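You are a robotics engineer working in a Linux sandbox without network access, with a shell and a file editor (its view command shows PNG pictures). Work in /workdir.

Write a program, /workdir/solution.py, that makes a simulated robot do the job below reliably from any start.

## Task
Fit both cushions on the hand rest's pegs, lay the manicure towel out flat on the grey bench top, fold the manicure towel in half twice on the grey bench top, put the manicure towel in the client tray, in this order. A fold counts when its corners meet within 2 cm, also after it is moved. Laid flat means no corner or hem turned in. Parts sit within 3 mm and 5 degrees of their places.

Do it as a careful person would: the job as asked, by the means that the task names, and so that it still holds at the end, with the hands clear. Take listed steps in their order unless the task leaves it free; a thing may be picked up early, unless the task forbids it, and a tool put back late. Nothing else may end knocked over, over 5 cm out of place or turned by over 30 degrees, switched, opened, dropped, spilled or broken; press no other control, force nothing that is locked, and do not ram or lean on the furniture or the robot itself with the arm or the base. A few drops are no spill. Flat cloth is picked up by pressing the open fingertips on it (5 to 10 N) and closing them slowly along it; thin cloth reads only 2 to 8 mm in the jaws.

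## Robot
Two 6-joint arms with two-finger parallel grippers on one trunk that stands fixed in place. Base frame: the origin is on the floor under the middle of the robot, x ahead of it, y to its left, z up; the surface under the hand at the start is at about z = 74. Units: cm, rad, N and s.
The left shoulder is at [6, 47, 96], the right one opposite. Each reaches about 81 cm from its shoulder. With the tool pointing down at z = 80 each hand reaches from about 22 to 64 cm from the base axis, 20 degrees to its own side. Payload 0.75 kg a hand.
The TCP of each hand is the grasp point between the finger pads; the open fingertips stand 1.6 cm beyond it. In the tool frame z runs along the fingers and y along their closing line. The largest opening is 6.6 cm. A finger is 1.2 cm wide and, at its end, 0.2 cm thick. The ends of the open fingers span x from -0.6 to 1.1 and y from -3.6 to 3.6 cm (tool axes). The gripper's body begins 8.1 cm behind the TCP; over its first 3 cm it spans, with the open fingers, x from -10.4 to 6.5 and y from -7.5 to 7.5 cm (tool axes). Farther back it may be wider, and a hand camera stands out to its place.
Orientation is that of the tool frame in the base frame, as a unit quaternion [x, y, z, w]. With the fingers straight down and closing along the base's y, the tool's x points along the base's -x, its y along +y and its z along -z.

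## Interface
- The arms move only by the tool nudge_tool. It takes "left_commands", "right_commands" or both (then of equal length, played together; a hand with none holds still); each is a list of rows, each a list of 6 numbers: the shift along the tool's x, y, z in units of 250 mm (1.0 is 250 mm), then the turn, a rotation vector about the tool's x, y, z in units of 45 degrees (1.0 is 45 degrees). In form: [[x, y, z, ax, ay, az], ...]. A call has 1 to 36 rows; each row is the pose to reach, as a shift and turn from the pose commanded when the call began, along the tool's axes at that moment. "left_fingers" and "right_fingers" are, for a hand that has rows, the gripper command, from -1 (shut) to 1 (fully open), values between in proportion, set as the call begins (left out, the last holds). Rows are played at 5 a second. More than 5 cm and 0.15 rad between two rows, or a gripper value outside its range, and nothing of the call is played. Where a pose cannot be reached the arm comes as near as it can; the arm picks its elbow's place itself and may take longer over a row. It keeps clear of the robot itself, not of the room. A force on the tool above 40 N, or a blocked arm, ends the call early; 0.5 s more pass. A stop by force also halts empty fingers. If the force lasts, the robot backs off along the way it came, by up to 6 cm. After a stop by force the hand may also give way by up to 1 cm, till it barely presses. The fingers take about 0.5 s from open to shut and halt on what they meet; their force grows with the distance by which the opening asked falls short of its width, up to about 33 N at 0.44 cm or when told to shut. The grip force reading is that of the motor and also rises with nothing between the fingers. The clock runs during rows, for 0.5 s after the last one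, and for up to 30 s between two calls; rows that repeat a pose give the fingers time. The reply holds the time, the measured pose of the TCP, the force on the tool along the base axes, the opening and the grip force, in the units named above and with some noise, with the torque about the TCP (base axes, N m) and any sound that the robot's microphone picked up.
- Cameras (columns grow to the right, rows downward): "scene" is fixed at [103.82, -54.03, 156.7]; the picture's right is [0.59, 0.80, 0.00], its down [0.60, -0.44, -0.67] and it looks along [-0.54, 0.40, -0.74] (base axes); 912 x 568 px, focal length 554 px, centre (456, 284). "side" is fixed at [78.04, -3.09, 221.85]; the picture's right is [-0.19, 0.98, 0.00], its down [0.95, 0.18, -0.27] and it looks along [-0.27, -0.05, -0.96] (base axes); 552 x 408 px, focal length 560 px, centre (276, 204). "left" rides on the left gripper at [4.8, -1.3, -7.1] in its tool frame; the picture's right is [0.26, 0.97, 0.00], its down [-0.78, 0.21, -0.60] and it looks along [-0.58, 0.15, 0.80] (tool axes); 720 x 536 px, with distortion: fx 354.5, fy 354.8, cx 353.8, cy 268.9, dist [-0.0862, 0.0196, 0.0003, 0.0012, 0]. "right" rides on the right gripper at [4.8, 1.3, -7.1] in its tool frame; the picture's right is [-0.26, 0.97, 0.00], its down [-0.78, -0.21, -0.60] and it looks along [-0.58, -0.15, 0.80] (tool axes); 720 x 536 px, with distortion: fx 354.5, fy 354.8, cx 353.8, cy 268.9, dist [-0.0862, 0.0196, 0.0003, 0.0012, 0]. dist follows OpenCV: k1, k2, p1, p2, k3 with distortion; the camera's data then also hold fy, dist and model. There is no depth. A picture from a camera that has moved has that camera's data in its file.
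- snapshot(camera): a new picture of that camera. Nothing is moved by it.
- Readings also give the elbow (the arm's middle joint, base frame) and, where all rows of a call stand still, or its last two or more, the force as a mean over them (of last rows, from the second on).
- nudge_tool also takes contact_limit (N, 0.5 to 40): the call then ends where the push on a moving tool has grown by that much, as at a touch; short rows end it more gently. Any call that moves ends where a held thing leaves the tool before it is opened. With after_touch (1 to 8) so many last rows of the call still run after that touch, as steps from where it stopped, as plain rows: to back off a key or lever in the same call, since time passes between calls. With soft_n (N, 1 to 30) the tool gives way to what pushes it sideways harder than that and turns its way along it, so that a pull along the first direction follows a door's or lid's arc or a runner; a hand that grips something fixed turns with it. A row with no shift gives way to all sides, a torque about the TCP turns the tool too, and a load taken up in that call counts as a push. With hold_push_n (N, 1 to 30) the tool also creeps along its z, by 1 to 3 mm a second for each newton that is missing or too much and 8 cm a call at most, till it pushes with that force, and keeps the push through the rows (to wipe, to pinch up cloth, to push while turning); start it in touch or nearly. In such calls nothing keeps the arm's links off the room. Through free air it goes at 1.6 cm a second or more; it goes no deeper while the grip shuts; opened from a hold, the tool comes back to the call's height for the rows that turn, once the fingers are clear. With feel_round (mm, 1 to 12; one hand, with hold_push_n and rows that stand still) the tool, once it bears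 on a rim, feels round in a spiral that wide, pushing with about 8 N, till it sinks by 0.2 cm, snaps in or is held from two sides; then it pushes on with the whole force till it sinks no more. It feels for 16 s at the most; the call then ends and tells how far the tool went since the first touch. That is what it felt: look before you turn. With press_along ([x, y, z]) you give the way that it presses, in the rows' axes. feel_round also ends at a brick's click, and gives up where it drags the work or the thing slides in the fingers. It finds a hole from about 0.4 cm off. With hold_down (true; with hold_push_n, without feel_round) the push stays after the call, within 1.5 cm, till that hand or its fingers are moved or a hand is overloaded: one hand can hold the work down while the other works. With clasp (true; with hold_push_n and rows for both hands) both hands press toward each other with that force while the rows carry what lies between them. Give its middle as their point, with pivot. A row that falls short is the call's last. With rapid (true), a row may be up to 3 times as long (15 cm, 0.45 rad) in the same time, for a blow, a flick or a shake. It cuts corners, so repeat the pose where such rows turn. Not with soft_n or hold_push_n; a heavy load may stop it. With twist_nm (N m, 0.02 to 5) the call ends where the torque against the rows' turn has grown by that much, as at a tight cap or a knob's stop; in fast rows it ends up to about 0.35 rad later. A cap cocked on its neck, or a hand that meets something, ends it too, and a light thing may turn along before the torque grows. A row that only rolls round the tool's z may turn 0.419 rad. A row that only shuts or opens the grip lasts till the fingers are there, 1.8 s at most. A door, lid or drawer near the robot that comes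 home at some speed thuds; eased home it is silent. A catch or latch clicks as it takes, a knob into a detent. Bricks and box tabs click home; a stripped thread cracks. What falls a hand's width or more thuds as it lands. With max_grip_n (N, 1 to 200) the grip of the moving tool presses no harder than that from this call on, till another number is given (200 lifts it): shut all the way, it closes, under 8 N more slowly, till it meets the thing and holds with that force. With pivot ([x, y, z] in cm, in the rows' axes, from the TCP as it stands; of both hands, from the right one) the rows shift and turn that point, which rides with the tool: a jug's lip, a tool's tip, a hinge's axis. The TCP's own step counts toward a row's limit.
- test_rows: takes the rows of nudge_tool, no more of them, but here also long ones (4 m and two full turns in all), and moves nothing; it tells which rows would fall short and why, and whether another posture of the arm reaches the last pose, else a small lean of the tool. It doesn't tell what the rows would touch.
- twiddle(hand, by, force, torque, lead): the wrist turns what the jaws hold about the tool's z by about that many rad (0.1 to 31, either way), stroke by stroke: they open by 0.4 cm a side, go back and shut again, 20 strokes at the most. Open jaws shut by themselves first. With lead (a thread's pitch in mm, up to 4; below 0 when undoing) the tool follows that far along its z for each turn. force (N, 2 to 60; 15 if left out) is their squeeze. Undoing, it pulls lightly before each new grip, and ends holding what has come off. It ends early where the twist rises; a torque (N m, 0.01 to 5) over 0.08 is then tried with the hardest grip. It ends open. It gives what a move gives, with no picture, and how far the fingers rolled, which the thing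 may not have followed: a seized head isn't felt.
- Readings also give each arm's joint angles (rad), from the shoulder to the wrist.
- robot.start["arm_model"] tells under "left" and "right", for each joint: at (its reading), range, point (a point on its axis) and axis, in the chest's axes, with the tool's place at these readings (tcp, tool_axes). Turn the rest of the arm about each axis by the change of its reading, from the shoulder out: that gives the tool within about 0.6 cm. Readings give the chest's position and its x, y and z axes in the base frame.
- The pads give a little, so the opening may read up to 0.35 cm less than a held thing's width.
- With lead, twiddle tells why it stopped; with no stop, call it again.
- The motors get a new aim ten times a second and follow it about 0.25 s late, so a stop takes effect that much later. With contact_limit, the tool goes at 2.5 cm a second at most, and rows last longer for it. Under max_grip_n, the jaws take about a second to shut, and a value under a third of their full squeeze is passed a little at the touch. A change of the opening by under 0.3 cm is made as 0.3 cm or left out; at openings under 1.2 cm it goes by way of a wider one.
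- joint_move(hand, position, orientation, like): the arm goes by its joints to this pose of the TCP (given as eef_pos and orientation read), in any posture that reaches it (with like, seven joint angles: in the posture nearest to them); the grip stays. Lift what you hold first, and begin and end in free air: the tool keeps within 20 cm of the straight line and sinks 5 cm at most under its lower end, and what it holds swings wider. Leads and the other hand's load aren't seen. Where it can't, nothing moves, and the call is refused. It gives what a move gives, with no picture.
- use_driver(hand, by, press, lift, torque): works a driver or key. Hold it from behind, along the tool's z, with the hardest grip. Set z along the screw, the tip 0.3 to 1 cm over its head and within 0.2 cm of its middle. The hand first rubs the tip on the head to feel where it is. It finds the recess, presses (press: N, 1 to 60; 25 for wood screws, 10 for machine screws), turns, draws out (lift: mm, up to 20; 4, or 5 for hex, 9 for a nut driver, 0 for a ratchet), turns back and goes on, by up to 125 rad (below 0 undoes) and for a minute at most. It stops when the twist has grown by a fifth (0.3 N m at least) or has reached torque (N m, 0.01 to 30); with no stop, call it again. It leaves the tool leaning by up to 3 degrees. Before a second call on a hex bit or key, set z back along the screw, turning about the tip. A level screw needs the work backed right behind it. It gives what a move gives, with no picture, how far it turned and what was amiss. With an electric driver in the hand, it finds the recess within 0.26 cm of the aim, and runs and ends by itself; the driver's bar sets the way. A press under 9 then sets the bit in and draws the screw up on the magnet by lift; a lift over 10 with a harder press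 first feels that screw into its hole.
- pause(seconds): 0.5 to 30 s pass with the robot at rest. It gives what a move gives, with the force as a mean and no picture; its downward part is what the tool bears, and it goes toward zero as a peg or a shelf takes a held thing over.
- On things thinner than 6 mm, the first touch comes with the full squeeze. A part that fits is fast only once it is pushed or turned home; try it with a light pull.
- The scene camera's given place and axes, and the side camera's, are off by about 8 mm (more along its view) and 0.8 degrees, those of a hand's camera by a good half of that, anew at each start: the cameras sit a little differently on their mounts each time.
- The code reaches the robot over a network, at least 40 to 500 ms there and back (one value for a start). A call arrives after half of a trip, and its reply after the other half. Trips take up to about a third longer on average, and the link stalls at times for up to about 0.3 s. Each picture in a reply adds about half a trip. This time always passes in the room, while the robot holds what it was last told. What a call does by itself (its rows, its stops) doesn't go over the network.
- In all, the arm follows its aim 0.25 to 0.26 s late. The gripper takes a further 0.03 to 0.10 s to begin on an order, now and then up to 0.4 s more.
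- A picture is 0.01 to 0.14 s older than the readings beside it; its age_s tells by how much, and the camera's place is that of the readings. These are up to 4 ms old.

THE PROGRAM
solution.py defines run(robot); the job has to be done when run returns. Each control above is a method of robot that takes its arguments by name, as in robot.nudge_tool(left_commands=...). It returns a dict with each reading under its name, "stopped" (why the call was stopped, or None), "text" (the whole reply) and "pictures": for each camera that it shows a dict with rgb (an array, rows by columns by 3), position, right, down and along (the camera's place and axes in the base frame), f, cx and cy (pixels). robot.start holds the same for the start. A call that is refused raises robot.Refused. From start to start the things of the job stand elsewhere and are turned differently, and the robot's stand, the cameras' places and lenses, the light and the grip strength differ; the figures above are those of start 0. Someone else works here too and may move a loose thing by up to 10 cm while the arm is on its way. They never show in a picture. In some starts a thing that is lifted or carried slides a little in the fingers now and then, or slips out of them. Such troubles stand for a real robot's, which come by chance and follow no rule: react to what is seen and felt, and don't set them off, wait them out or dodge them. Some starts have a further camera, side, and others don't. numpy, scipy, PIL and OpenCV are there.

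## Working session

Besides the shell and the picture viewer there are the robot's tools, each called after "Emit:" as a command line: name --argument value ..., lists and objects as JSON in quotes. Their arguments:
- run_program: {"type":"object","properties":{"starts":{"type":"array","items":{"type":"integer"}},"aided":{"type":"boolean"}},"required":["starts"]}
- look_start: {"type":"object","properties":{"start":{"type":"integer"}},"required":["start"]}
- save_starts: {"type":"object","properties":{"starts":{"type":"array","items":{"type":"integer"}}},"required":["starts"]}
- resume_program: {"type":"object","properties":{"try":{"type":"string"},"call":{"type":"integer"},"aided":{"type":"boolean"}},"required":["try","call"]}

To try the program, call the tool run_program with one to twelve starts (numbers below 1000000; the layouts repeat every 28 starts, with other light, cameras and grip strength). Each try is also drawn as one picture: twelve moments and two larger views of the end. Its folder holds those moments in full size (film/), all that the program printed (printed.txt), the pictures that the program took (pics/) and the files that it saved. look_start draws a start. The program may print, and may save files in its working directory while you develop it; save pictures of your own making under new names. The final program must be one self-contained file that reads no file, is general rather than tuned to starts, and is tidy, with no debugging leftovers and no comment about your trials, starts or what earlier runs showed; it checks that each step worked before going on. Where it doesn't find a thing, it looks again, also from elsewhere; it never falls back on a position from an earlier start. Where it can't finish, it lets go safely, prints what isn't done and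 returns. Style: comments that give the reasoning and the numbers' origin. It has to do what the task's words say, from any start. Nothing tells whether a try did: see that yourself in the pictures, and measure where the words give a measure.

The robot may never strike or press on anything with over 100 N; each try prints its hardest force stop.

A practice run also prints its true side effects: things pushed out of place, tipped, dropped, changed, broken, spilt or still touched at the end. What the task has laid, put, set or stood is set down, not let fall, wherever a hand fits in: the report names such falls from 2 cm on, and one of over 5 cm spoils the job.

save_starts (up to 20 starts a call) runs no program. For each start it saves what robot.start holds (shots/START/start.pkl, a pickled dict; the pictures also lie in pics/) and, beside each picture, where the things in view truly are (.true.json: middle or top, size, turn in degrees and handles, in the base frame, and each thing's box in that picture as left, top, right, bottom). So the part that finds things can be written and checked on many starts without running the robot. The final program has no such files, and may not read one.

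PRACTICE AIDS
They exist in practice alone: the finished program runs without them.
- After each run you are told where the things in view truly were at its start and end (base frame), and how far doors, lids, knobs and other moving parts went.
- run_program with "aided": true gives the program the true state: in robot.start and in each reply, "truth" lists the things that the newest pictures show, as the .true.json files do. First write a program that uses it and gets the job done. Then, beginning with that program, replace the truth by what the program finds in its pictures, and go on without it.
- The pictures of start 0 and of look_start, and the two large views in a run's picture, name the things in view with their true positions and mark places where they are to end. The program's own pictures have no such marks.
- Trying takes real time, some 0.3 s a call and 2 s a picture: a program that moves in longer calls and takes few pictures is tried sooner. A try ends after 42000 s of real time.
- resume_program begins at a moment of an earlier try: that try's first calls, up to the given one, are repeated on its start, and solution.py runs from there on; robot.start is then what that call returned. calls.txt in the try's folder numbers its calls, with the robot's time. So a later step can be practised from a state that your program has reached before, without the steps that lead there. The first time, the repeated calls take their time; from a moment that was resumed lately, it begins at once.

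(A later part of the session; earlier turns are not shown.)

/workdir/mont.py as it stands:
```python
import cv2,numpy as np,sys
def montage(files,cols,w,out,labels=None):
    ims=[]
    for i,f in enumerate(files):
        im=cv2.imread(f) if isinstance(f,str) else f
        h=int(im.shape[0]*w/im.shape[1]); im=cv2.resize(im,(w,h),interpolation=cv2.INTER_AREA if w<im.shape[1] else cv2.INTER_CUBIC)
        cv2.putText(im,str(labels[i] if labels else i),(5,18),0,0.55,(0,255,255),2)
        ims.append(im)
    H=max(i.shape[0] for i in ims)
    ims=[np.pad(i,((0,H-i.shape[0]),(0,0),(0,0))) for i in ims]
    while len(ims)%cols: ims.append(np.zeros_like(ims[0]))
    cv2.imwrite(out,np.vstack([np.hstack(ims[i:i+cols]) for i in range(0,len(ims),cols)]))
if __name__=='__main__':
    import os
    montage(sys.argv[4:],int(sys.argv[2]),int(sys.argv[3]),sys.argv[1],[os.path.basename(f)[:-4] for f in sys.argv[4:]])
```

Emit:
run_program --starts '[0]' --aided true

```text
start 0: the program ran to its end; ended at 16 s after 14 calls; force stops 0; side effects: none; picture: runs/003_start0/film.png
truly, at the start (base frame, cm): cushion middle [41.9, 29.2, 75.8], turned 138.0 degrees; cushion middle [49.0, 9.1, 75.8], turned -28.0 degrees; manicure towel middle [46.2, -9.8, 76.1], its own corners [[46.4, -2.0, 74.1], [36.1, -8.7, 74.1], [50.8, -13.9, 74.4], [48.3, -3.2, 77.5]], 23% lying open; grey bench top top [63.0, -10.0, 74.0], turned -90.0 degrees; tray top [50.3, -44.0, 74.4], turned -98.0 degrees; hand rest middle [59.0, 24.5, 77.1], turned -90.0 degrees; client tray middle [50.3, -44.0, 75.1], turned -98.0 degrees
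truly, at the end (base frame, cm): cushion middle [41.9, 29.2, 75.8], turned 138.0 degrees; cushion middle [49.0, 9.1, 75.8], turned -28.0 degrees; manicure towel middle [46.2, -9.8, 76.1], its own corners [[46.4, -2.0, 74.1], [36.1, -8.7, 74.1], [50.8, -13.9, 74.4], [48.3, -3.2, 77.5]], 23% lying open; grey bench top top [63.0, -10.0, 74.0], turned -90.0 degrees; tray top [50.3, -44.0, 74.4], turned -98.0 degrees; hand rest middle [59.0, 24.5, 77.1], turned -90.0 degrees; client tray middle [50.3, -44.0, 75.1], turned -98.0 degrees
real 1.942732572555542 [] None
want [42, 29, 86] got [42.48, 29.25, 85.03] [-0.8   1.26  0.23]
real 2.0201597213745117 [] None
want [42, 18, 86] got [41.72, 18.24, 87.13] [ 0.8  -1.38  0.11]
left hand would fall short: row 1, 2 (row 1: the arm is stretched; short by 8.5 cm and 0.0 rad; no clear posture reaches the last pose from here) dict_keys(['stopped', 'text', 'left hand would fall short', 'truth', 'pictures'])
real 7.427241325378418 [] stopped in row 25 (left hand): the force on the tool changed by as much as was asked; the commanded pose now lies on the row's line, as far along as the tool got
want [42, 18, 72] got [42.02, 17.86, 75.68] [-0.11 -0.23  0.23]
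time: 14.1
left_eef_pos: [42.02, 17.86, 75.68]
left_orientation: [0.002, 1.0, 0.001, 0.002]
left_wrist_force: [2.5, -3.3, 0.0]
left_ft_torque: [-0.13, -0.16, -0.04]
left_opening: 0.0
left_finger_force: 26.0
left_joint angles: [0.682, 0.689, 0.0, 1.597, -0.003, 0.853, 0.681]
left_elbow: [24.41, 32.1, 115.32]
right_eef_pos: [36.45, -20.29, 101.25]
right_orientation: [-0.001, 1.0, -0.004, -0.004]
right_wrist_force: [-1.1, -0.3, -1.0]
right_ft_torque: [0.07, -0.04, 0.03]
right_opening: 6.59
right_finger_force: 0.0
right_joint angles: [0.719, 0.168, 0.0, 1.517, 0.0, 1.468, 0.716]
right_elbow: [14.21, -39.8, 124.62]
left joints allow a turn about the tool's z of: [3.665, -2.269]
chest position: [-0.01, -0.01, 96.0]
chest axes: [[1.0, 0.0, 0.0001], [0.0, 1.0, 0.0], [-0.0001, 0.0, 1.0]]
stopped in row 25 (left hand): the force on the tool changed by as much as was asked; the commanded pose now lies on the row's line, as far along as the tool got
real 1.8213963508605957 [] None
want [42, 18, 86] got [41.53, 18.32, 84.9] [-1.37  1.26 -0.11]
time: 16.0
left_eef_pos: [41.53, 18.32, 84.9]
left_orientation: [-0.001, 1.0, 0.012, -0.011]
left_wrist_force: [-1.9, 1.5, -7.3]
left_ft_torque: [-0.25, -0.24, -0.02]
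left_opening: 0.0
left_finger_force: 25.7
left_joint angles: [0.681, 0.515, 0.0, 1.553, -0.005, 1.107, 0.684]
left_elbow: [21.5, 34.39, 119.2]
right_eef_pos: [36.45, -20.29, 101.26]
right_orientation: [-0.002, 1.0, -0.004, -0.004]
right_wrist_force: [-0.6, -0.9, -0.4]
right_ft_torque: [0.12, -0.03, 0.01]
right_opening: 6.59
right_finger_force: 0.0
right_joint angles: [0.719, 0.168, 0.0, 1.517, 0.0, 1.468, 0.716]
right_elbow: [14.21, -39.8, 124.62]
left joints allow a turn about the tool's z of: [3.665, -2.269]
chest position: [0.0, -0.01, 96.0]
chest axes: [[1.0, 0.0, 0.0], [0.0, 1.0, 0.0], [0.0, 0.0, 1.0]]
```

```bash
cd /workdir; ls -R runs/003_start0; head -c 5000 runs/003_start0/printed.txt; cat runs/003_start0/calls.txt; python3 mont.py v/a.png 3 640 runs/003_start0/pics/0*_left.png
```

```text
runs/003_start0:
calls.txt
film
film.png
pics
printed.txt
solution.py

runs/003_start0/film:
00_0s.png
01_0s.png
02_6s.png
03_6s.png
04_6s.png
05_14s.png
06_14s.png
07_14s.png
08_14s.png
09_14s.png
10_16s.png
11_16s.png

runs/003_start0/pics:
000_left.json
000_left.png
000_right.json
000_right.png
000_scene.json
000_scene.png
000_side.json
000_side.png
003_left.json
003_left.png
005_left.json
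005_left.png
008_left.json
008_left.png
010_left.json
010_left.png
014_left.json
014_left.png
015_scene.json
015_scene.png
['Refused', 'start']
[{'name': 'cushion', 'centre': [41.9, 29.2, 75.8], 'size': [8.6, 5.2, 3.6], 'yaw': 138.0, 'tilt': 0, 'foot_top_z': [74.0, 77.6]}, {'name': 'cushion', 'centre': [49.0, 9.1, 75.8], 'size': [8.6, 5.2, 3.6], 'yaw': -28.0, 'tilt': 0, 'foot_top_z': [74.0, 77.6]}, {'name': 'manicure towel', 'centre': [46.2, -9.8, 76.1], 'corners': [[36.1, -8.7, 74.1], [50.0, -21.0, 75.4], [55.9, -17.2, 75.4], [46.3, 0.5, 75.4]], 'top_z': 82.4, 'own_corners': [[46.4, -2.0, 74.1], [36.1, -8.7, 74.1], [50.8, -13.9, 74.4], [48.3, -3.2, 77.5]], 'lies_open': 0.23}, {'name': 'grey bench top', 'top': [63.0, -10.0, 74.0], 'size': [128.0, 58.0], 'yaw': -90.0}, {'name': 'tray', 'top': [50.3, -44.0, 74.4], 'size': [21.4, 27.4], 'yaw': -98.0}, {'name': 'hand rest', 'centre': [59.0, 24.5, 77.1], 'size': [18.0, 6.4, 6.2], 'yaw': -90.0, 'tilt': 0, 'foot_top_z': [74.0, 80.2]}, {'name': 'client tray', 'centre': [50.3, -44.0, 75.1], 'size': [22.0, 28.0, 2.2], 'yaw': -98.0, 'tilt': 0, 'foot_top_z': [74.0, 76.2]}]
real 2.1841819286346436 [] None
want [45, 25, 95] got [44.53, 25.03, 95.29] [ 0.11  0.46 -0.11]
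time: 1.9
left_eef_pos: [44.53, 25.03, 95.29]
left_orientation: [-0.001, 1.0, -0.001, -0.004]
left_wrist_force: [-11.5, 6.3, -1.3]
left_ft_torque: [0.22, 0.26, 0.04]
left_opening: 6.59
left_finger_force: 0.1
left_joint angles: [0.515, 0.332, 0.0, 1.482, 0.007, 1.337, 0.515]
left_elbow: [19.41, 39.41, 122.39]
right_eef_pos: [36.45, -20.35, 101.19]
right_orientation: [-0.001, 1.0, -0.003, -0.004]
right_wrist_force: [-2.0, -1.9, -1.8]
right_ft_torque: [0.24, -0.11, 0.01]
right_opening: 6.59
right_finger_force: 0.0
right_joint angles: [0.719, 0.168, 0.0, 1.518, 0.002, 1.466, 0.716]
right_elbow: [14.21, -39.8, 124.62]
left joints allow a turn about the tool's z of: [3.491, -2.443]
chest position: [0.0, -0.01, 96.0]
chest axes: [[1.0, 0.0, 0.0], [0.0, 1.0, 0.0], [0.0, 0.0, 1.0]]
dict_keys(['stopped', 'text', 'time', 'left_eef_pos', 'left_orientation', 'left_wrist_force', 'left_ft_torque', 'left_opening', 'left_finger_force', 'left_joint angles', 'left_elbow', 'right_eef_pos', 'right_orientation', 'right_wrist_force', 'right_ft_torque', 'right_opening', 'right_finger_force', 'right_joint angles', 'right_elbow', "left joints allow a turn about the tool's z of", 'chest position', 'chest axes', 'truth', 'pictures'])
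real 1.6414844989776611 [] None
want [52, 24.5, 90] got [52.2, 24.34, 89.97] [ 0.34 -0.23 -0.11]
1.5261969566345215 taken dict_keys(['stopped', 'text', 'taken', 'truth', 'pictures'])
real 1.2379686832427979 [] None
want [56, 24.5, 86] got [55.97, 24.41, 85.99] [ 0.34 -0.11 -0.11]
real 1.942732572555542 [] None
want [42, 29, 86] got [42.48, 29.25, 85.03] [-0.8   1.26  0.23]
real 2.0201597213745117 [] None
want [42, 18, 86] got [41.72, 18.24, 87.13] [ 0.8  -1.38  0.11]
left hand would fall short: row 1, 2 (row 1: the arm is stretched; short by 8.5 cm and 0.0 rad; no clear posture reaches the last pose from here) dict_keys(['stopped', 'text', 'left hand would fall short', 'truth', 'pictures'])
real 7.427241325378418 [] stopped in row 25 (left hand): the force on the tool changed by as much as was asked; the commanded pose now lies on the row's line, as far along as the tool got
want [42, 18, 72] got [42.02, 17.86, 75.68] [-0.11 -0.23  0.23]
time: 14.1
left_eef_pos: [42.02, 17.86, 75.68]
left_orientation: [0.002, 1.0, 0.001, 0.002]
left_wrist_force: [2.5, -3.3, 0.0]
left_ft_torque: [-0.13, -0.16, -0.04]
left_opening: 0.0
left_finger_force: 26.0
left_joint angles: [0.682, 0.689, 0.0, 1.597, -0.003, 0.853, 0.681]
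left_elbow: [24.41, 32.1, 115.32]
right_eef_pos: [36.45, -20.29, 101.25]
right_orientation: [-0.001, 1.0, -0.004, -0.004]
right_wrist_force: [-1.1, -0.3, -1.0]
right_ft_torque: [0.07, -0.04, 0.03]
right_opening: 6.59
right_finger_force: 0.0
right_joint angles: [0.719, 0.168, 0.0, 1.517, 0.0, 1.468, 0.716]
right_elbow: [14.21, -39.8, 124.62]
left joints allow a turn about the tool's z of: [3.665, -2.269]
chest position: [-0.01, -0.01, 96.0]
chest axes: [[1.0, 0.0, 0.0001], [0.0, 1.0, 0.0], [-0.0001, 0.0, 1.0]]
stopped in row 25 (left hand): the force on the tool changed by as much as was asked; the commanded pose now lies on the row's line, as far along as the tool got
real 1.8213963508605957 [] None
want [42, 18, 86] got [41.53, 18.32, 84.9] [-1.37  1.26 -0.11]
time: 16.0
left_eef_pos: [41.53, 18.32, 84.9]
left_orientation: [-0.001, 1.0, 0.012, -0.011]
left_wrist_force: [-1.9, 1.5, -7.3]
left_ft_torque: [-0.25, -0.24, -0.02]
left_opening: 0.0
left_finger_force: 25.7
left_joint angles: [0.681, 0.515, 0.0, 1.553, -0.005, 1.107, 0.684]
left_elbow: [21.5, 34.39, 119.2]
right_eef_pos: [36.45, -20.29, 101.26]
right_orientation: [-0.002, 1.0, -0.004, -0.004]
right_wrist_force: [-0.6, -0.9, -0.4]
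right_ft_torque: [0.12, -0.03, 0.01]
right_opening: 6.59
right_finger_force: 0.0
right_joint angles: [0.719, 0.168, 0.0, 1.517, 0.0, 1.468, 0.716]
right_elbow: [14.21, -39.8, 124.62]
left joints allow a turn about the tool's z of: [3.6651 1.9 s nudge_tool
2 3.3 s nudge_tool
3 3.5 s snapshot
4 4.6 s nudge_tool
5 4.7 s snapshot
6 6.5 s nudge_tool
7 6.6 s snapshot
8 8.1 s nudge_tool
9 8.3 s snapshot
10 8.5 s test_rows
11 14.1 s nudge_tool
12 14.2 s snapshot
13 14.5 s snapshot
14 16.0 s nudge_tool
```

View /workdir/v/a.png

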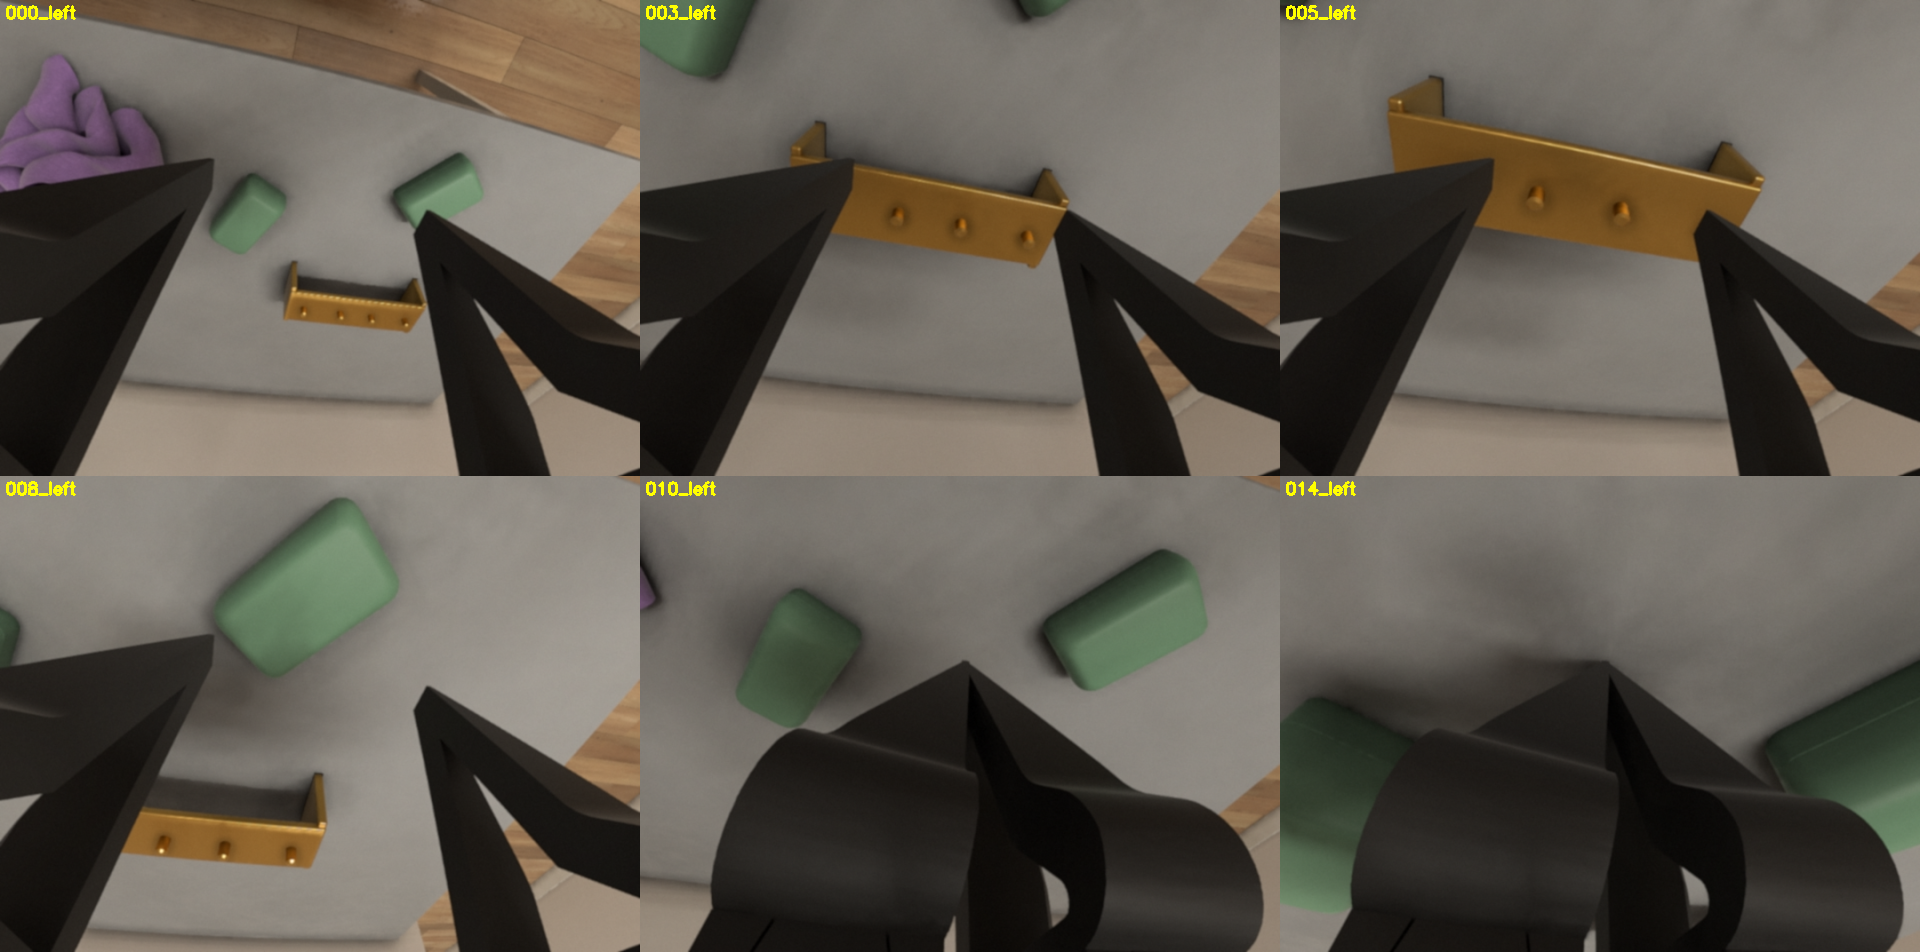

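```bash
cd /workdir; mkdir -p dev; cat > dev/lib0.py <<'E'
import numpy as np, cv2, time, pickle
from scipy.spatial.transform import Rotation as Rot
HANDS=('left','right')
SH={'left':np.array([6.,47,96]),'right':np.array([6.,-47,96])}
def Rq(q): return Rot.from_quat(q).as_matrix()
def rv(v): return Rot.from_rotvec(v).as_matrix()
def logR(R): return Rot.from_matrix(R).as_rotvec()
DOWN=np.array([[-1.,0,0],[0,1,0],[0,0,-1]])
def tool(yaw=0,tilt=0):
    "yaw: heading (deg) of tool -x; tilt: fingers lean toward heading"
    return rv([0,0,np.radians(yaw)])@rv([0,-np.radians(tilt),0])@DOWN
def heading(h,p): 
    d=np.array(p)[:2]-SH[h][:2]; return np.degrees(np.arctan2(d[1],d[0]))
def need_tilt(h,p,yaw,reach=57.5):
    for t in range(0,100,2):
        w=np.array(p)-20*tool(yaw,t)[:,2]
        if np.linalg.norm(w-SH[h])<reach: return t
    return None
class Bot:
    def __init__(s,robot):
        s.r=robot; s.s=robot.start; s.truth=robot.start.get('truth')
        s.cmd={h:(s.pos(h),s.rot(h)) for h in HANDS}
        s.log=[]
    def pos(s,h): return np.array(s.s[h+'_eef_pos'])
    def rot(s,h): return Rq(s.s[h+'_orientation'])
    def opening(s,h): return s.s[h+'_opening']
    def force(s,h): return np.array(s.s[h+'_wrist_force'])
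    def look(s,c):
        r=s.r.snapshot(camera=c)
        if r.get('truth'): s.truth=r['truth']
        return r['pictures'][c]
    def towel(s):
        return [t for t in s.truth if t['name']=='manicure towel'][0]
    def resync(s,h): s.cmd[h]=(s.pos(h),s.rot(h))
    def play(s,paths,grip=None,**kw):
        n=max(len(p) for p in paths.values())
        paths={h:list(p)+[p[-1]]*(n-len(p)) for h,p in paths.items()}
        for i in range(0,n,36):
            a={}
            for h,p in paths.items():
                p0,R0=s.cmd[h]
                a[h+'_commands']=[[float(x) for x in np.r_[R0.T@(q-p0)/25,logR(R0.T@R)/(np.pi/4)]] for q,R in p[i:i+36]]
                if grip and h in grip and i==0: a[h+'_fingers']=float(grip[h])
            s.s=s.r.nudge_tool(**a,**kw)
            for h,p in paths.items(): s.cmd[h]=p[i:i+36][-1]
            if s.s['stopped'] or 'hold_push_n' in kw:
                print('  stop:',s.s['stopped'])
                for h in paths: s.resync(h)
                if s.s['stopped']: return False
            if 'short' in s.s['text']: print('  SHORT',s.s['text'].splitlines()[-1])
        return True
    def line(s,a,b,n):
        w=logR(a[1].T@b[1])
        return [(a[0]+(b[0]-a[0])*k/n,a[1]@rv(w*k/n)) for k in range(1,n+1)]
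    def move(s,step=3.,grip=None,hold=0,**kw):
        tg={h:kw.pop(h) for h in HANDS if h in kw}
        tg={h:(np.array(p,float),s.cmd[h][1] if R is None else R) for h,(p,R) in tg.items()}
        n=1+int(max(max(np.linalg.norm(p-s.cmd[h][0])/step,np.linalg.norm(logR(R.T@s.cmd[h][1]))/.13) for h,(p,R) in tg.items()))
        return s.play({h:s.line(s.cmd[h],t,n)+[t]*hold for h,t in tg.items()},grip,**kw)
    def fingers(s,h,v,rows=3,**kw): s.play({h:[s.cmd[h]]*rows},{h:v},**kw)
    def show(s,h,tag=''):
        print(tag,h,'pos',s.pos(h),'cmd',s.cmd[h][0].round(2),'F',s.force(h),'open',s.opening(h),'gf',s.s[h+'_finger_force'])
    def tw(s,tag=''):
        t=s.towel(); print(tag,'towel',t['own_corners'],t['lies_open'],t['top_z'])
E
cat > dev/e1.py <<'E'
def run(robot):
    b=Bot(robot)
    t=b.towel(); c=np.array(t['own_corners'])
    h='right'
    p=c[1]+np.array([1.5,0,0])
    R=tool(heading(h,p))
    b.move(left=([35,25,100],DOWN),right=([p[0],p[1],86],R))
    b.look('right')
    b.move(right=([p[0],p[1],78],R),grip={h:0.2})
    b.look('right')
    b.move(right=([p[0],p[1],74],R),step=.5,contact_limit=5); b.show(h,'touch')
    b.play({h:[b.cmd[h]]*5},hold_push_n=7); b.show(h,'push')
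    b.look('right')
    b.play({h:[b.cmd[h]]*8},{h:-1},hold_push_n=7); b.show(h,'shut')
    b.look('right')
    b.move(right=([p[0],p[1],85],R)); b.show(h,'up')
    b.look('right'); b.look('scene'); b.tw()
    b.move(right=([44,-10,105],tool(heading(h,p),30)));b.show(h,'up')
    b.move(right=([46,-10,124],tool(heading(h,p),70)),hold=5);b.show(h,'up')
    b.look('right'); b.look('scene'); b.look('side'); b.tw()
    b.move(left=([32,18,103],tool(-60,70)))
    b.look('left'); b.look('scene'); b.tw()
E
cat dev/lib0.py dev/e1.py > solution.py
cat > last.sh <<'E'
#!/bin/bash
ls -d /workdir/runs/* | tail -n ${1:-1} | head -1
E
chmod +x last.sh
```

```text
(no output)
```

Emit:
run_program --starts '[0]' --aided true

```text
start 0: the program ran to its end; ended at 22 s after 20 calls; force stops 0; side effects: tw towel is still touched; picture: runs/004_start0/film.png
truly, at the start (base frame, cm): cushion middle [41.9, 29.2, 75.8], turned 138.0 degrees; cushion middle [49.0, 9.1, 75.8], turned -28.0 degrees; manicure towel middle [46.2, -9.8, 76.1], its own corners [[46.4, -2.0, 74.1], [36.1, -8.7, 74.1], [50.8, -13.9, 74.4], [48.3, -3.2, 77.5]], 23% lying open; grey bench top top [63.0, -10.0, 74.0], turned -90.0 degrees; tray top [50.3, -44.0, 74.4], turned -98.0 degrees; hand rest middle [59.0, 24.5, 77.1], turned -90.0 degrees; client tray middle [50.3, -44.0, 75.1], turned -98.0 degrees
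truly, at the end (base frame, cm): cushion middle [41.9, 29.2, 75.8], turned 138.0 degrees; cushion middle [49.0, 9.1, 75.8], turned -28.0 degrees; manicure towel middle [47.3, -6.8, 96.3], its own corners [[45.7, -8.2, 84.0], [46.2, -8.3, 120.0], [48.0, -6.9, 94.3], [51.9, -7.1, 74.1]], 15% lying open; grey bench top top [63.0, -10.0, 74.0], turned -90.0 degrees; tray top [50.3, -44.0, 74.4], turned -98.0 degrees; hand rest middle [59.0, 24.5, 77.1], turned -90.0 degrees
  stop: stopped in row 9 (right hand): the force on the tool changed by as much as was asked; the commanded pose now lies on the row's line, as far along as the tool got
touch right pos [37.9  -8.41 75.9 ] cmd [37.9  -8.41 75.9 ] F [1.4 0.5 2.2] open 4.0 gf 0.1
  stop: None
push right pos [37.91 -8.38 75.89] cmd [37.91 -8.38 75.89] F [-4.2 -5.2 15.9] open 4.0 gf 0.1
  stop: None
shut right pos [38.19 -8.05 75.92] cmd [38.19 -8.05 75.92] F [-6.1 -8.1 11.4] open 0.16 gf 33.1
up right pos [37.13 -9.39 82.05] cmd [37.6 -8.7 85. ] F [ 0.9 -0.2 -6. ] open 0.16 gf 33.2
 towel [[46.3, -2.1, 74.1], [36.7, -9.6, 81.3], [50.6, -14.0, 74.1], [47.1, -2.7, 75.2]] 0.26 82.2
up right pos [ 43.88  -9.98 101.74] cmd [ 44. -10. 105.] F [ 2.   2.1 -4.9] open 0.16 gf 32.8
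up right pos [ 46.7   -9.36 120.66] cmd [ 46. -10. 124.] F [ 2.7  3.4 -3.2] open 0.16 gf 33.8
 towel [[46.9, -7.8, 83.7], [46.2, -8.2, 119.7], [48.3, -6.7, 93.9], [51.5, -4.6, 74.1]] 0.15 120.4
 towel [[45.8, -8.3, 83.9], [46.2, -8.3, 119.9], [48.1, -7.3, 94.3], [51.8, -7.3, 74.1]] 0.15 120.6
```

```bash
cd /workdir; D=$(./last.sh); cat $D/printed.txt; python3 mont.py v/a.png 4 480 $(ls $D/pics/*.png | grep -v /000_)
```

```text
  stop: stopped in row 9 (right hand): the force on the tool changed by as much as was asked; the commanded pose now lies on the row's line, as far along as the tool got
touch right pos [37.9  -8.41 75.9 ] cmd [37.9  -8.41 75.9 ] F [1.4 0.5 2.2] open 4.0 gf 0.1
  stop: None
push right pos [37.91 -8.38 75.89] cmd [37.91 -8.38 75.89] F [-4.2 -5.2 15.9] open 4.0 gf 0.1
  stop: None
shut right pos [38.19 -8.05 75.92] cmd [38.19 -8.05 75.92] F [-6.1 -8.1 11.4] open 0.16 gf 33.1
up right pos [37.13 -9.39 82.05] cmd [37.6 -8.7 85. ] F [ 0.9 -0.2 -6. ] open 0.16 gf 33.2
 towel [[46.3, -2.1, 74.1], [36.7, -9.6, 81.3], [50.6, -14.0, 74.1], [47.1, -2.7, 75.2]] 0.26 82.2
up right pos [ 43.88  -9.98 101.74] cmd [ 44. -10. 105.] F [ 2.   2.1 -4.9] open 0.16 gf 32.8
up right pos [ 46.7   -9.36 120.66] cmd [ 46. -10. 124.] F [ 2.7  3.4 -3.2] open 0.16 gf 33.8
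 towel [[46.9, -7.8, 83.7], [46.2, -8.2, 119.7], [48.3, -6.7, 93.9], [51.5, -4.6, 74.1]] 0.15 120.4
 towel [[45.8, -8.3, 83.9], [46.2, -8.3, 119.9], [48.1, -7.3, 94.3], [51.8, -7.3, 74.1]] 0.15 120.6
```

View /workdir/v/a.png

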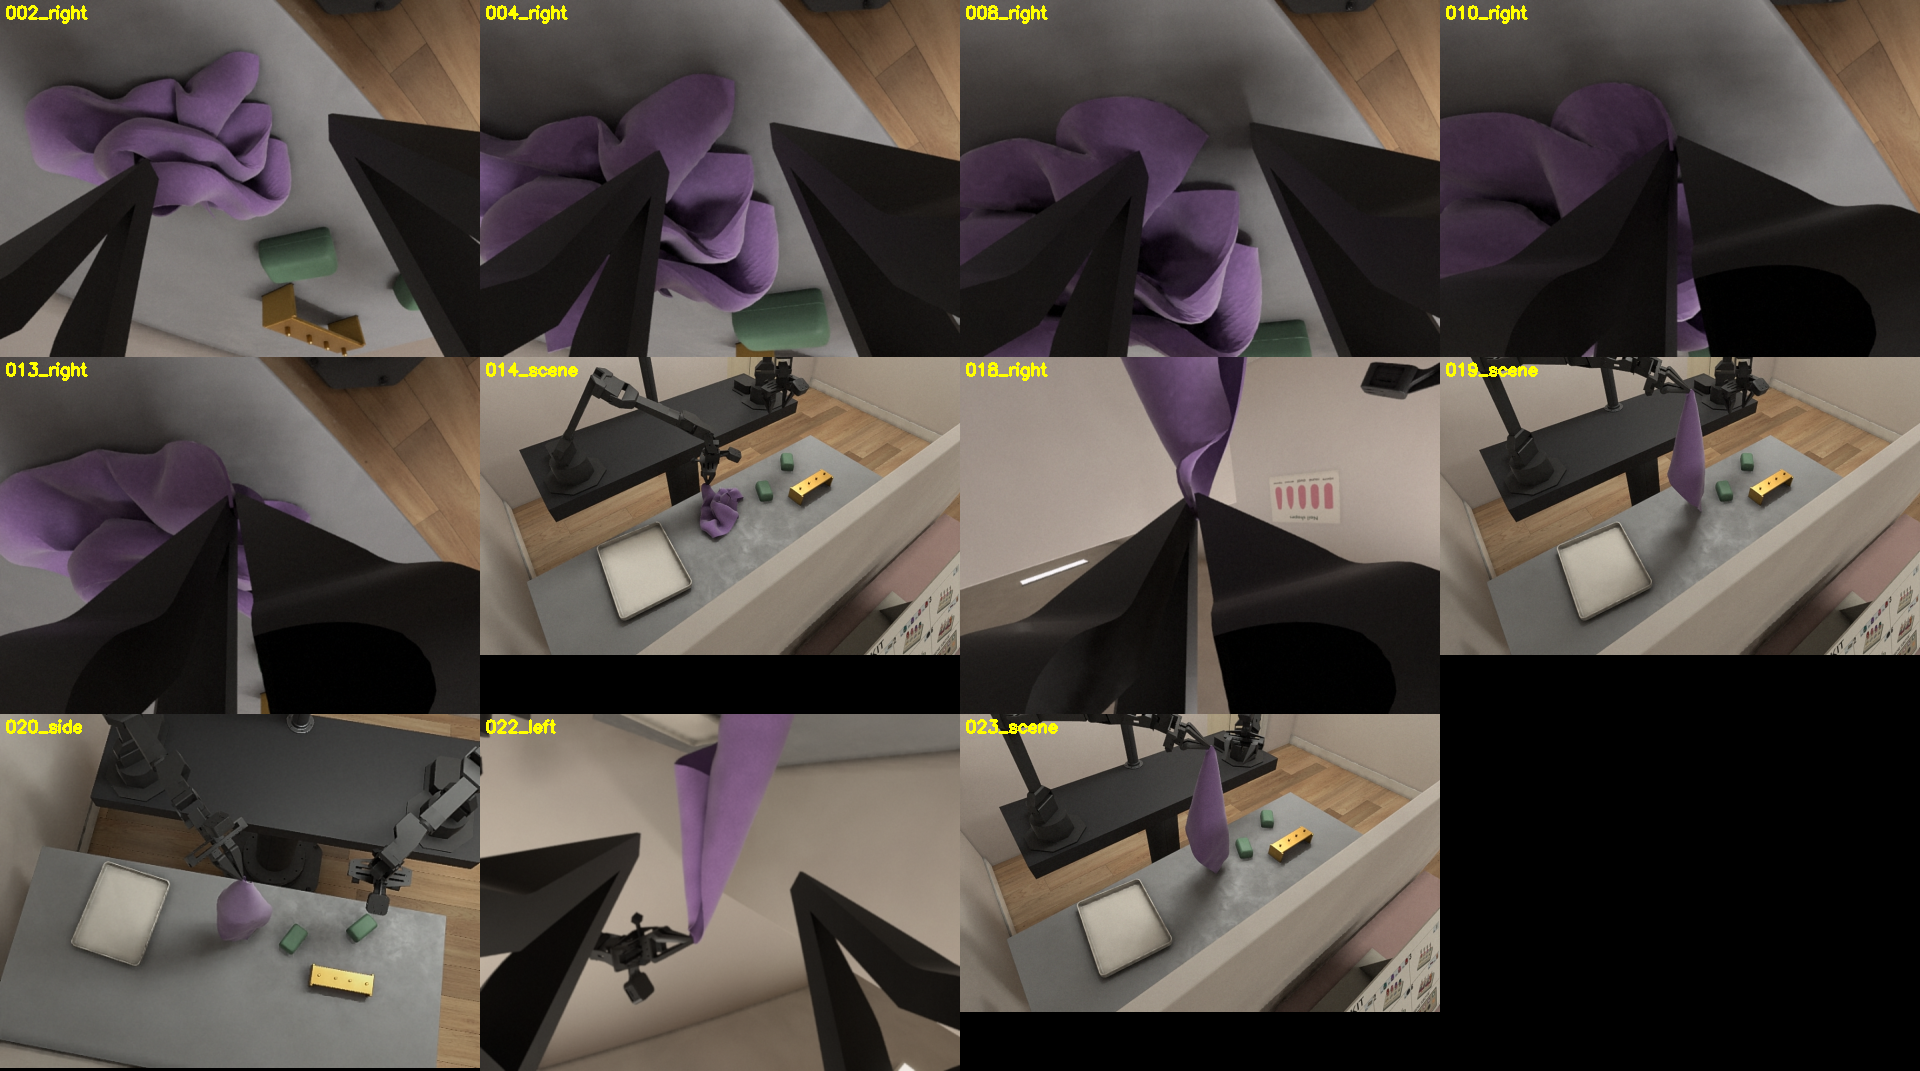

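```bash
cd /workdir; cat > dev/e2.py <<'E'
def run(robot):
    b=Bot(robot)
    rest=[t for t in b.truth if t['name']=='hand rest'][0]
    c=np.array(rest['centre'])
    rec=[]
    h='left'
    def go(p,R,pic=True):
        b.move(left=(p,R),hold=1)
        d=dict(cmd=b.cmd[h],s={k:v for k,v in b.s.items() if k!='pictures'})
        if pic:
            im=b.look(h); d['pic']=im
        rec.append(d)
    for yaw,tilt,dist,up in [(0,0,8,14),(0,-20,4,12),(-40,0,10,14),(-90,0,14,16),(-90,-15,9,12),(40,0,10,14),(90,0,14,16),(90,-15,9,12),(0,20,18,10),(0,0,15,22),(-30,-20,5,22),(0,0,8,14),(180,0,-1,20)]:
        d=np.array([np.cos(np.radians(yaw)),np.sin(np.radians(yaw)),0])
        if yaw==180: continue
        go(c-d*dist+[0,0,up],tool(yaw,tilt))
    rng=np.random.default_rng(1)
    p=c+[-12,0,14]
    for k in range(40):
        sc=[3,1,.3,.15][k%4]
        p=c+[-12,0,14]+rng.normal(0,3,3)*[1,1,.5] if k%4==0 else p+rng.normal(0,sc,3)
        go(p,tool(0,0),pic=False)
    pickle.dump(dict(rec=rec,start={k:v for k,v in robot.start.items() if k!='pictures'}),open('rec.pkl','wb'))
E
cat dev/lib0.py dev/e2.py > solution.py
```

```text
(no output)
```

Emit:
run_program --starts '[2,9,12]' --aided true

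```text
start 2: the program ran to its end; ended at 76 s after 64 calls; force stops 0; side effects: none; picture: runs/005_start2/film.png
truly, at the start (base frame, cm): cushion middle [38.0, 26.8, 75.8], turned 59.0 degrees; cushion middle [38.1, 14.2, 75.8], turned 75.0 degrees; manicure towel middle [42.0, -11.8, 75.9], its own corners [[38.0, -5.8, 74.1], [32.5, -16.1, 75.2], [48.1, -14.2, 74.1], [38.7, -5.1, 75.8]], 26% lying open; grey bench top top [58.0, -10.0, 74.0], turned -90.0 degrees; tray top [59.0, -42.1, 74.4], turned -92.0 degrees; hand rest middle [54.0, 24.5, 77.1], turned -90.0 degrees; client tray middle [59.0, -42.1, 75.1], turned -92.0 degrees
truly, at the end (base frame, cm): cushion middle [38.0, 26.8, 75.8], turned 59.0 degrees; cushion middle [38.1, 14.2, 75.8], turned 75.0 degrees; manicure towel middle [42.0, -11.8, 75.9], its own corners [[38.0, -5.8, 74.1], [32.5, -16.1, 75.2], [48.1, -14.2, 74.1], [38.7, -5.1, 75.8]], 26% lying open; grey bench top top [58.0, -10.0, 74.0], turned -90.0 degrees; tray top [59.0, -42.1, 74.4], turned -92.0 degrees; hand rest middle [54.0, 24.5, 77.1], turned -90.0 degrees; client tray middle [59.0, -42.1, 75.1], turned -92.0 degrees
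  SHORT chest axes: [[1.0, 0.0, 0.0], [0.0, 1.0, 0.0], [0.0, 0.0, 1.0]]

start 9: the program ran to its end; ended at 77 s after 64 calls; force stops 0; side effects: none; picture: runs/005_start9/film.png
truly, at the start (base frame, cm): cushion middle [30.6, 36.1, 75.8], turned 166.0 degrees; cushion middle [37.0, 6.8, 75.8], turned 88.0 degrees; manicure towel middle [42.6, -10.1, 75.9], its own corners [[39.9, 0.0, 74.1], [31.9, -11.0, 75.1], [49.5, -12.9, 74.1], [42.1, -2.5, 76.1]], 25% lying open; grey bench top top [48.0, -10.0, 74.0], turned -90.0 degrees; tray top [45.5, -39.9, 74.4], turned -100.0 degrees; hand rest middle [44.0, 24.5, 77.1], turned -90.0 degrees; client tray middle [45.5, -39.9, 75.1], turned -100.0 degrees
truly, at the end (base frame, cm): cushion middle [30.6, 36.1, 75.8], turned 166.0 degrees; cushion middle [37.0, 6.8, 75.8], turned 88.0 degrees; manicure towel middle [42.6, -10.1, 75.9], its own corners [[39.9, 0.0, 74.1], [31.9, -11.0, 75.1], [49.5, -12.9, 74.1], [42.1, -2.5, 76.1]], 25% lying open; grey bench top top [48.0, -10.0, 74.0], turned -90.0 degrees; tray top [45.5, -39.9, 74.4], turned -100.0 degrees; hand rest middle [44.0, 24.5, 77.1], turned -90.0 degrees; client tray middle [45.5, -39.9, 75.1], turned -100.0 degrees

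start 12: the program ran to its end; ended at 67 s after 64 calls; force stops 0; side effects: none; picture: runs/005_start12/film.png
truly, at the start (base frame, cm): cushion middle [32.2, 15.3, 75.8], turned 40.0 degrees; cushion middle [36.3, 26.8, 75.8], turned 13.0 degrees; manicure towel middle [37.2, -9.5, 76.0], its own corners [[38.0, -2.8, 74.1], [27.1, -9.2, 74.1], [45.5, -15.3, 74.1], [38.5, -2.1, 76.5]], 23% lying open; grey bench top top [53.0, -5.0, 74.0], turned -90.0 degrees; tray top [46.4, -34.3, 74.4], turned -103.0 degrees; client tray middle [46.4, -34.3, 75.1], turned -103.0 degrees; hand rest middle [49.0, 29.5, 77.1], turned -90.0 degrees
truly, at the end (base frame, cm): cushion middle [32.2, 15.3, 75.8], turned 40.0 degrees; cushion middle [36.3, 26.8, 75.8], turned 13.0 degrees; manicure towel middle [37.2, -9.5, 76.0], its own corners [[38.0, -2.8, 74.1], [27.1, -9.2, 74.1], [45.5, -15.3, 74.1], [38.5, -2.1, 76.5]], 23% lying open; grey bench top top [53.0, -5.0, 74.0], turned -90.0 degrees; tray top [46.4, -34.3, 74.4], turned -103.0 degrees; hand rest middle [49.0, 29.5, 77.1], turned -90.0 degrees; client tray middle [46.4, -34.3, 75.1], turned -103.0 degrees
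```

```bash
cd /workdir; ls runs; D=$(./last.sh); ls $D; python3 mont.py v/a.png 4 480 $(ls $D/pics/*.png | grep -v /000_)
```

```text
003_start0
004_start0
005_start12
005_start2
005_start9
calls.txt
film
film.png
pics
printed.txt
rec.pkl
solution.py
```

View /workdir/v/a.png

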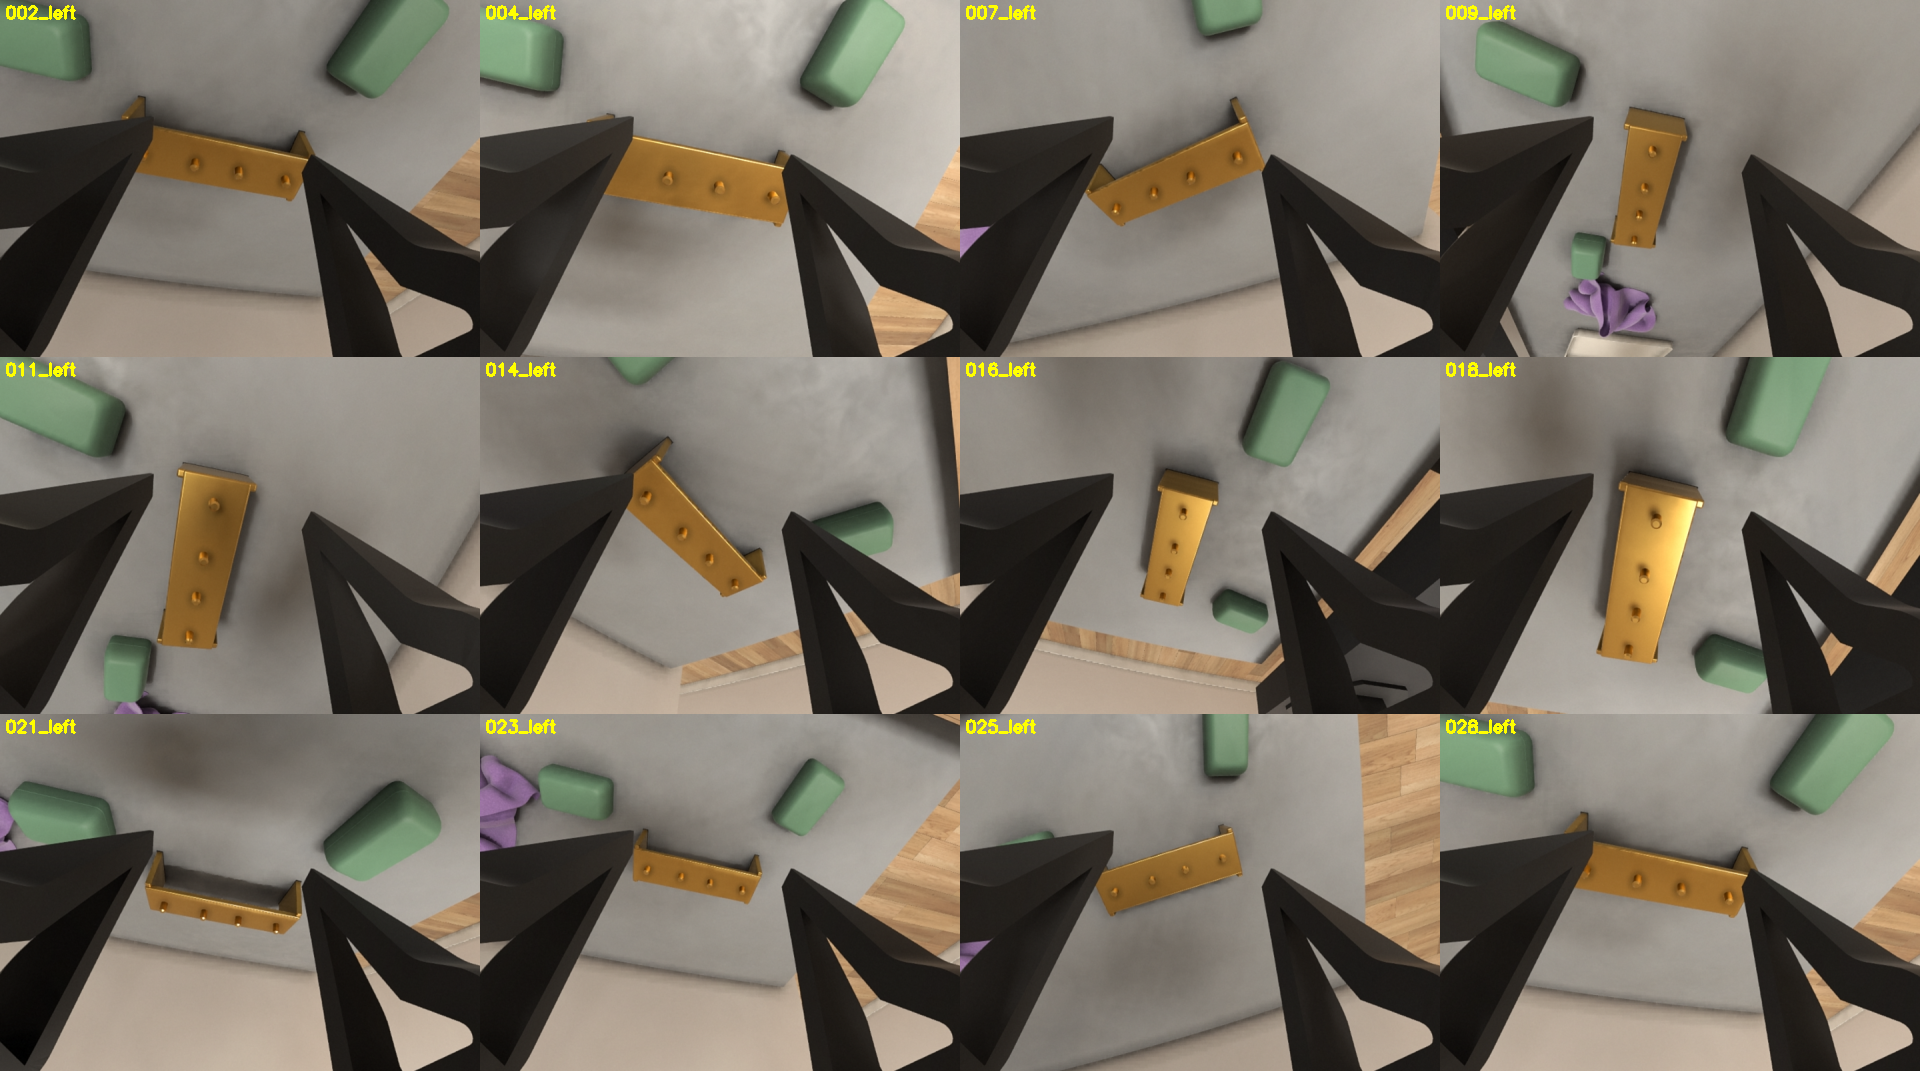

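```bash
cd /workdir; python3 -c "
from mont import *
D='runs/005_start9/pics/'
a=cv2.imread(D+'011_left.png')[140:460,200:420]
b=cv2.imread(D+'021_left.png')[180:360,200:480]
c=cv2.imread('runs/003_start0/pics/005_left.png')[60:320,100:560]
a=cv2.resize(a,None,fx=3.3,fy=3.3,interpolation=cv2.INTER_CUBIC)
b=cv2.resize(b,None,fx=3.3,fy=3.3,interpolation=cv2.INTER_CUBIC)
c=cv2.resize(c,None,fx=2,fy=2,interpolation=cv2.INTER_CUBIC)
W=np.zeros((1120,1660,3),np.uint8); W[:a.shape[0],:a.shape[1]]=a; W[:b.shape[0],730:730+b.shape[1]]=b; W[598:598+c.shape[0],730:730+c.shape[1]]=c
cv2.imwrite('v/a.png',W)
"
python3 - <<'E'
import pickle,numpy as np
from scipy.spatial.transform import Rotation as Rot
d=pickle.load(open('/workdir/runs/005_start2/rec.pkl','rb'))
for r in d['rec']:
    if 'short' in r['s']['text']: print([l for l in r['s']['text'].splitlines() if 'short' in l], r['s'].keys())
E
```

```text
['left hand out of reach, approached as far as the arm can: row 6 (row 6: the arm is stretched; short by 0.7 cm and 0.052 rad)'] dict_keys(['stopped', 'text', 'time', 'left_eef_pos', 'left_orientation', 'left_wrist_force', 'left_ft_torque', 'left_opening', 'left_finger_force', 'left_joint angles', 'left_elbow', 'left hand out of reach, approached as far as the arm can', 'right_eef_pos', 'right_orientation', 'right_wrist_force', 'right_ft_torque', 'right_opening', 'right_finger_force', 'right_joint angles', 'right_elbow', "left joints allow a turn about the tool's z of", 'chest position', 'chest axes', 'truth'])
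```

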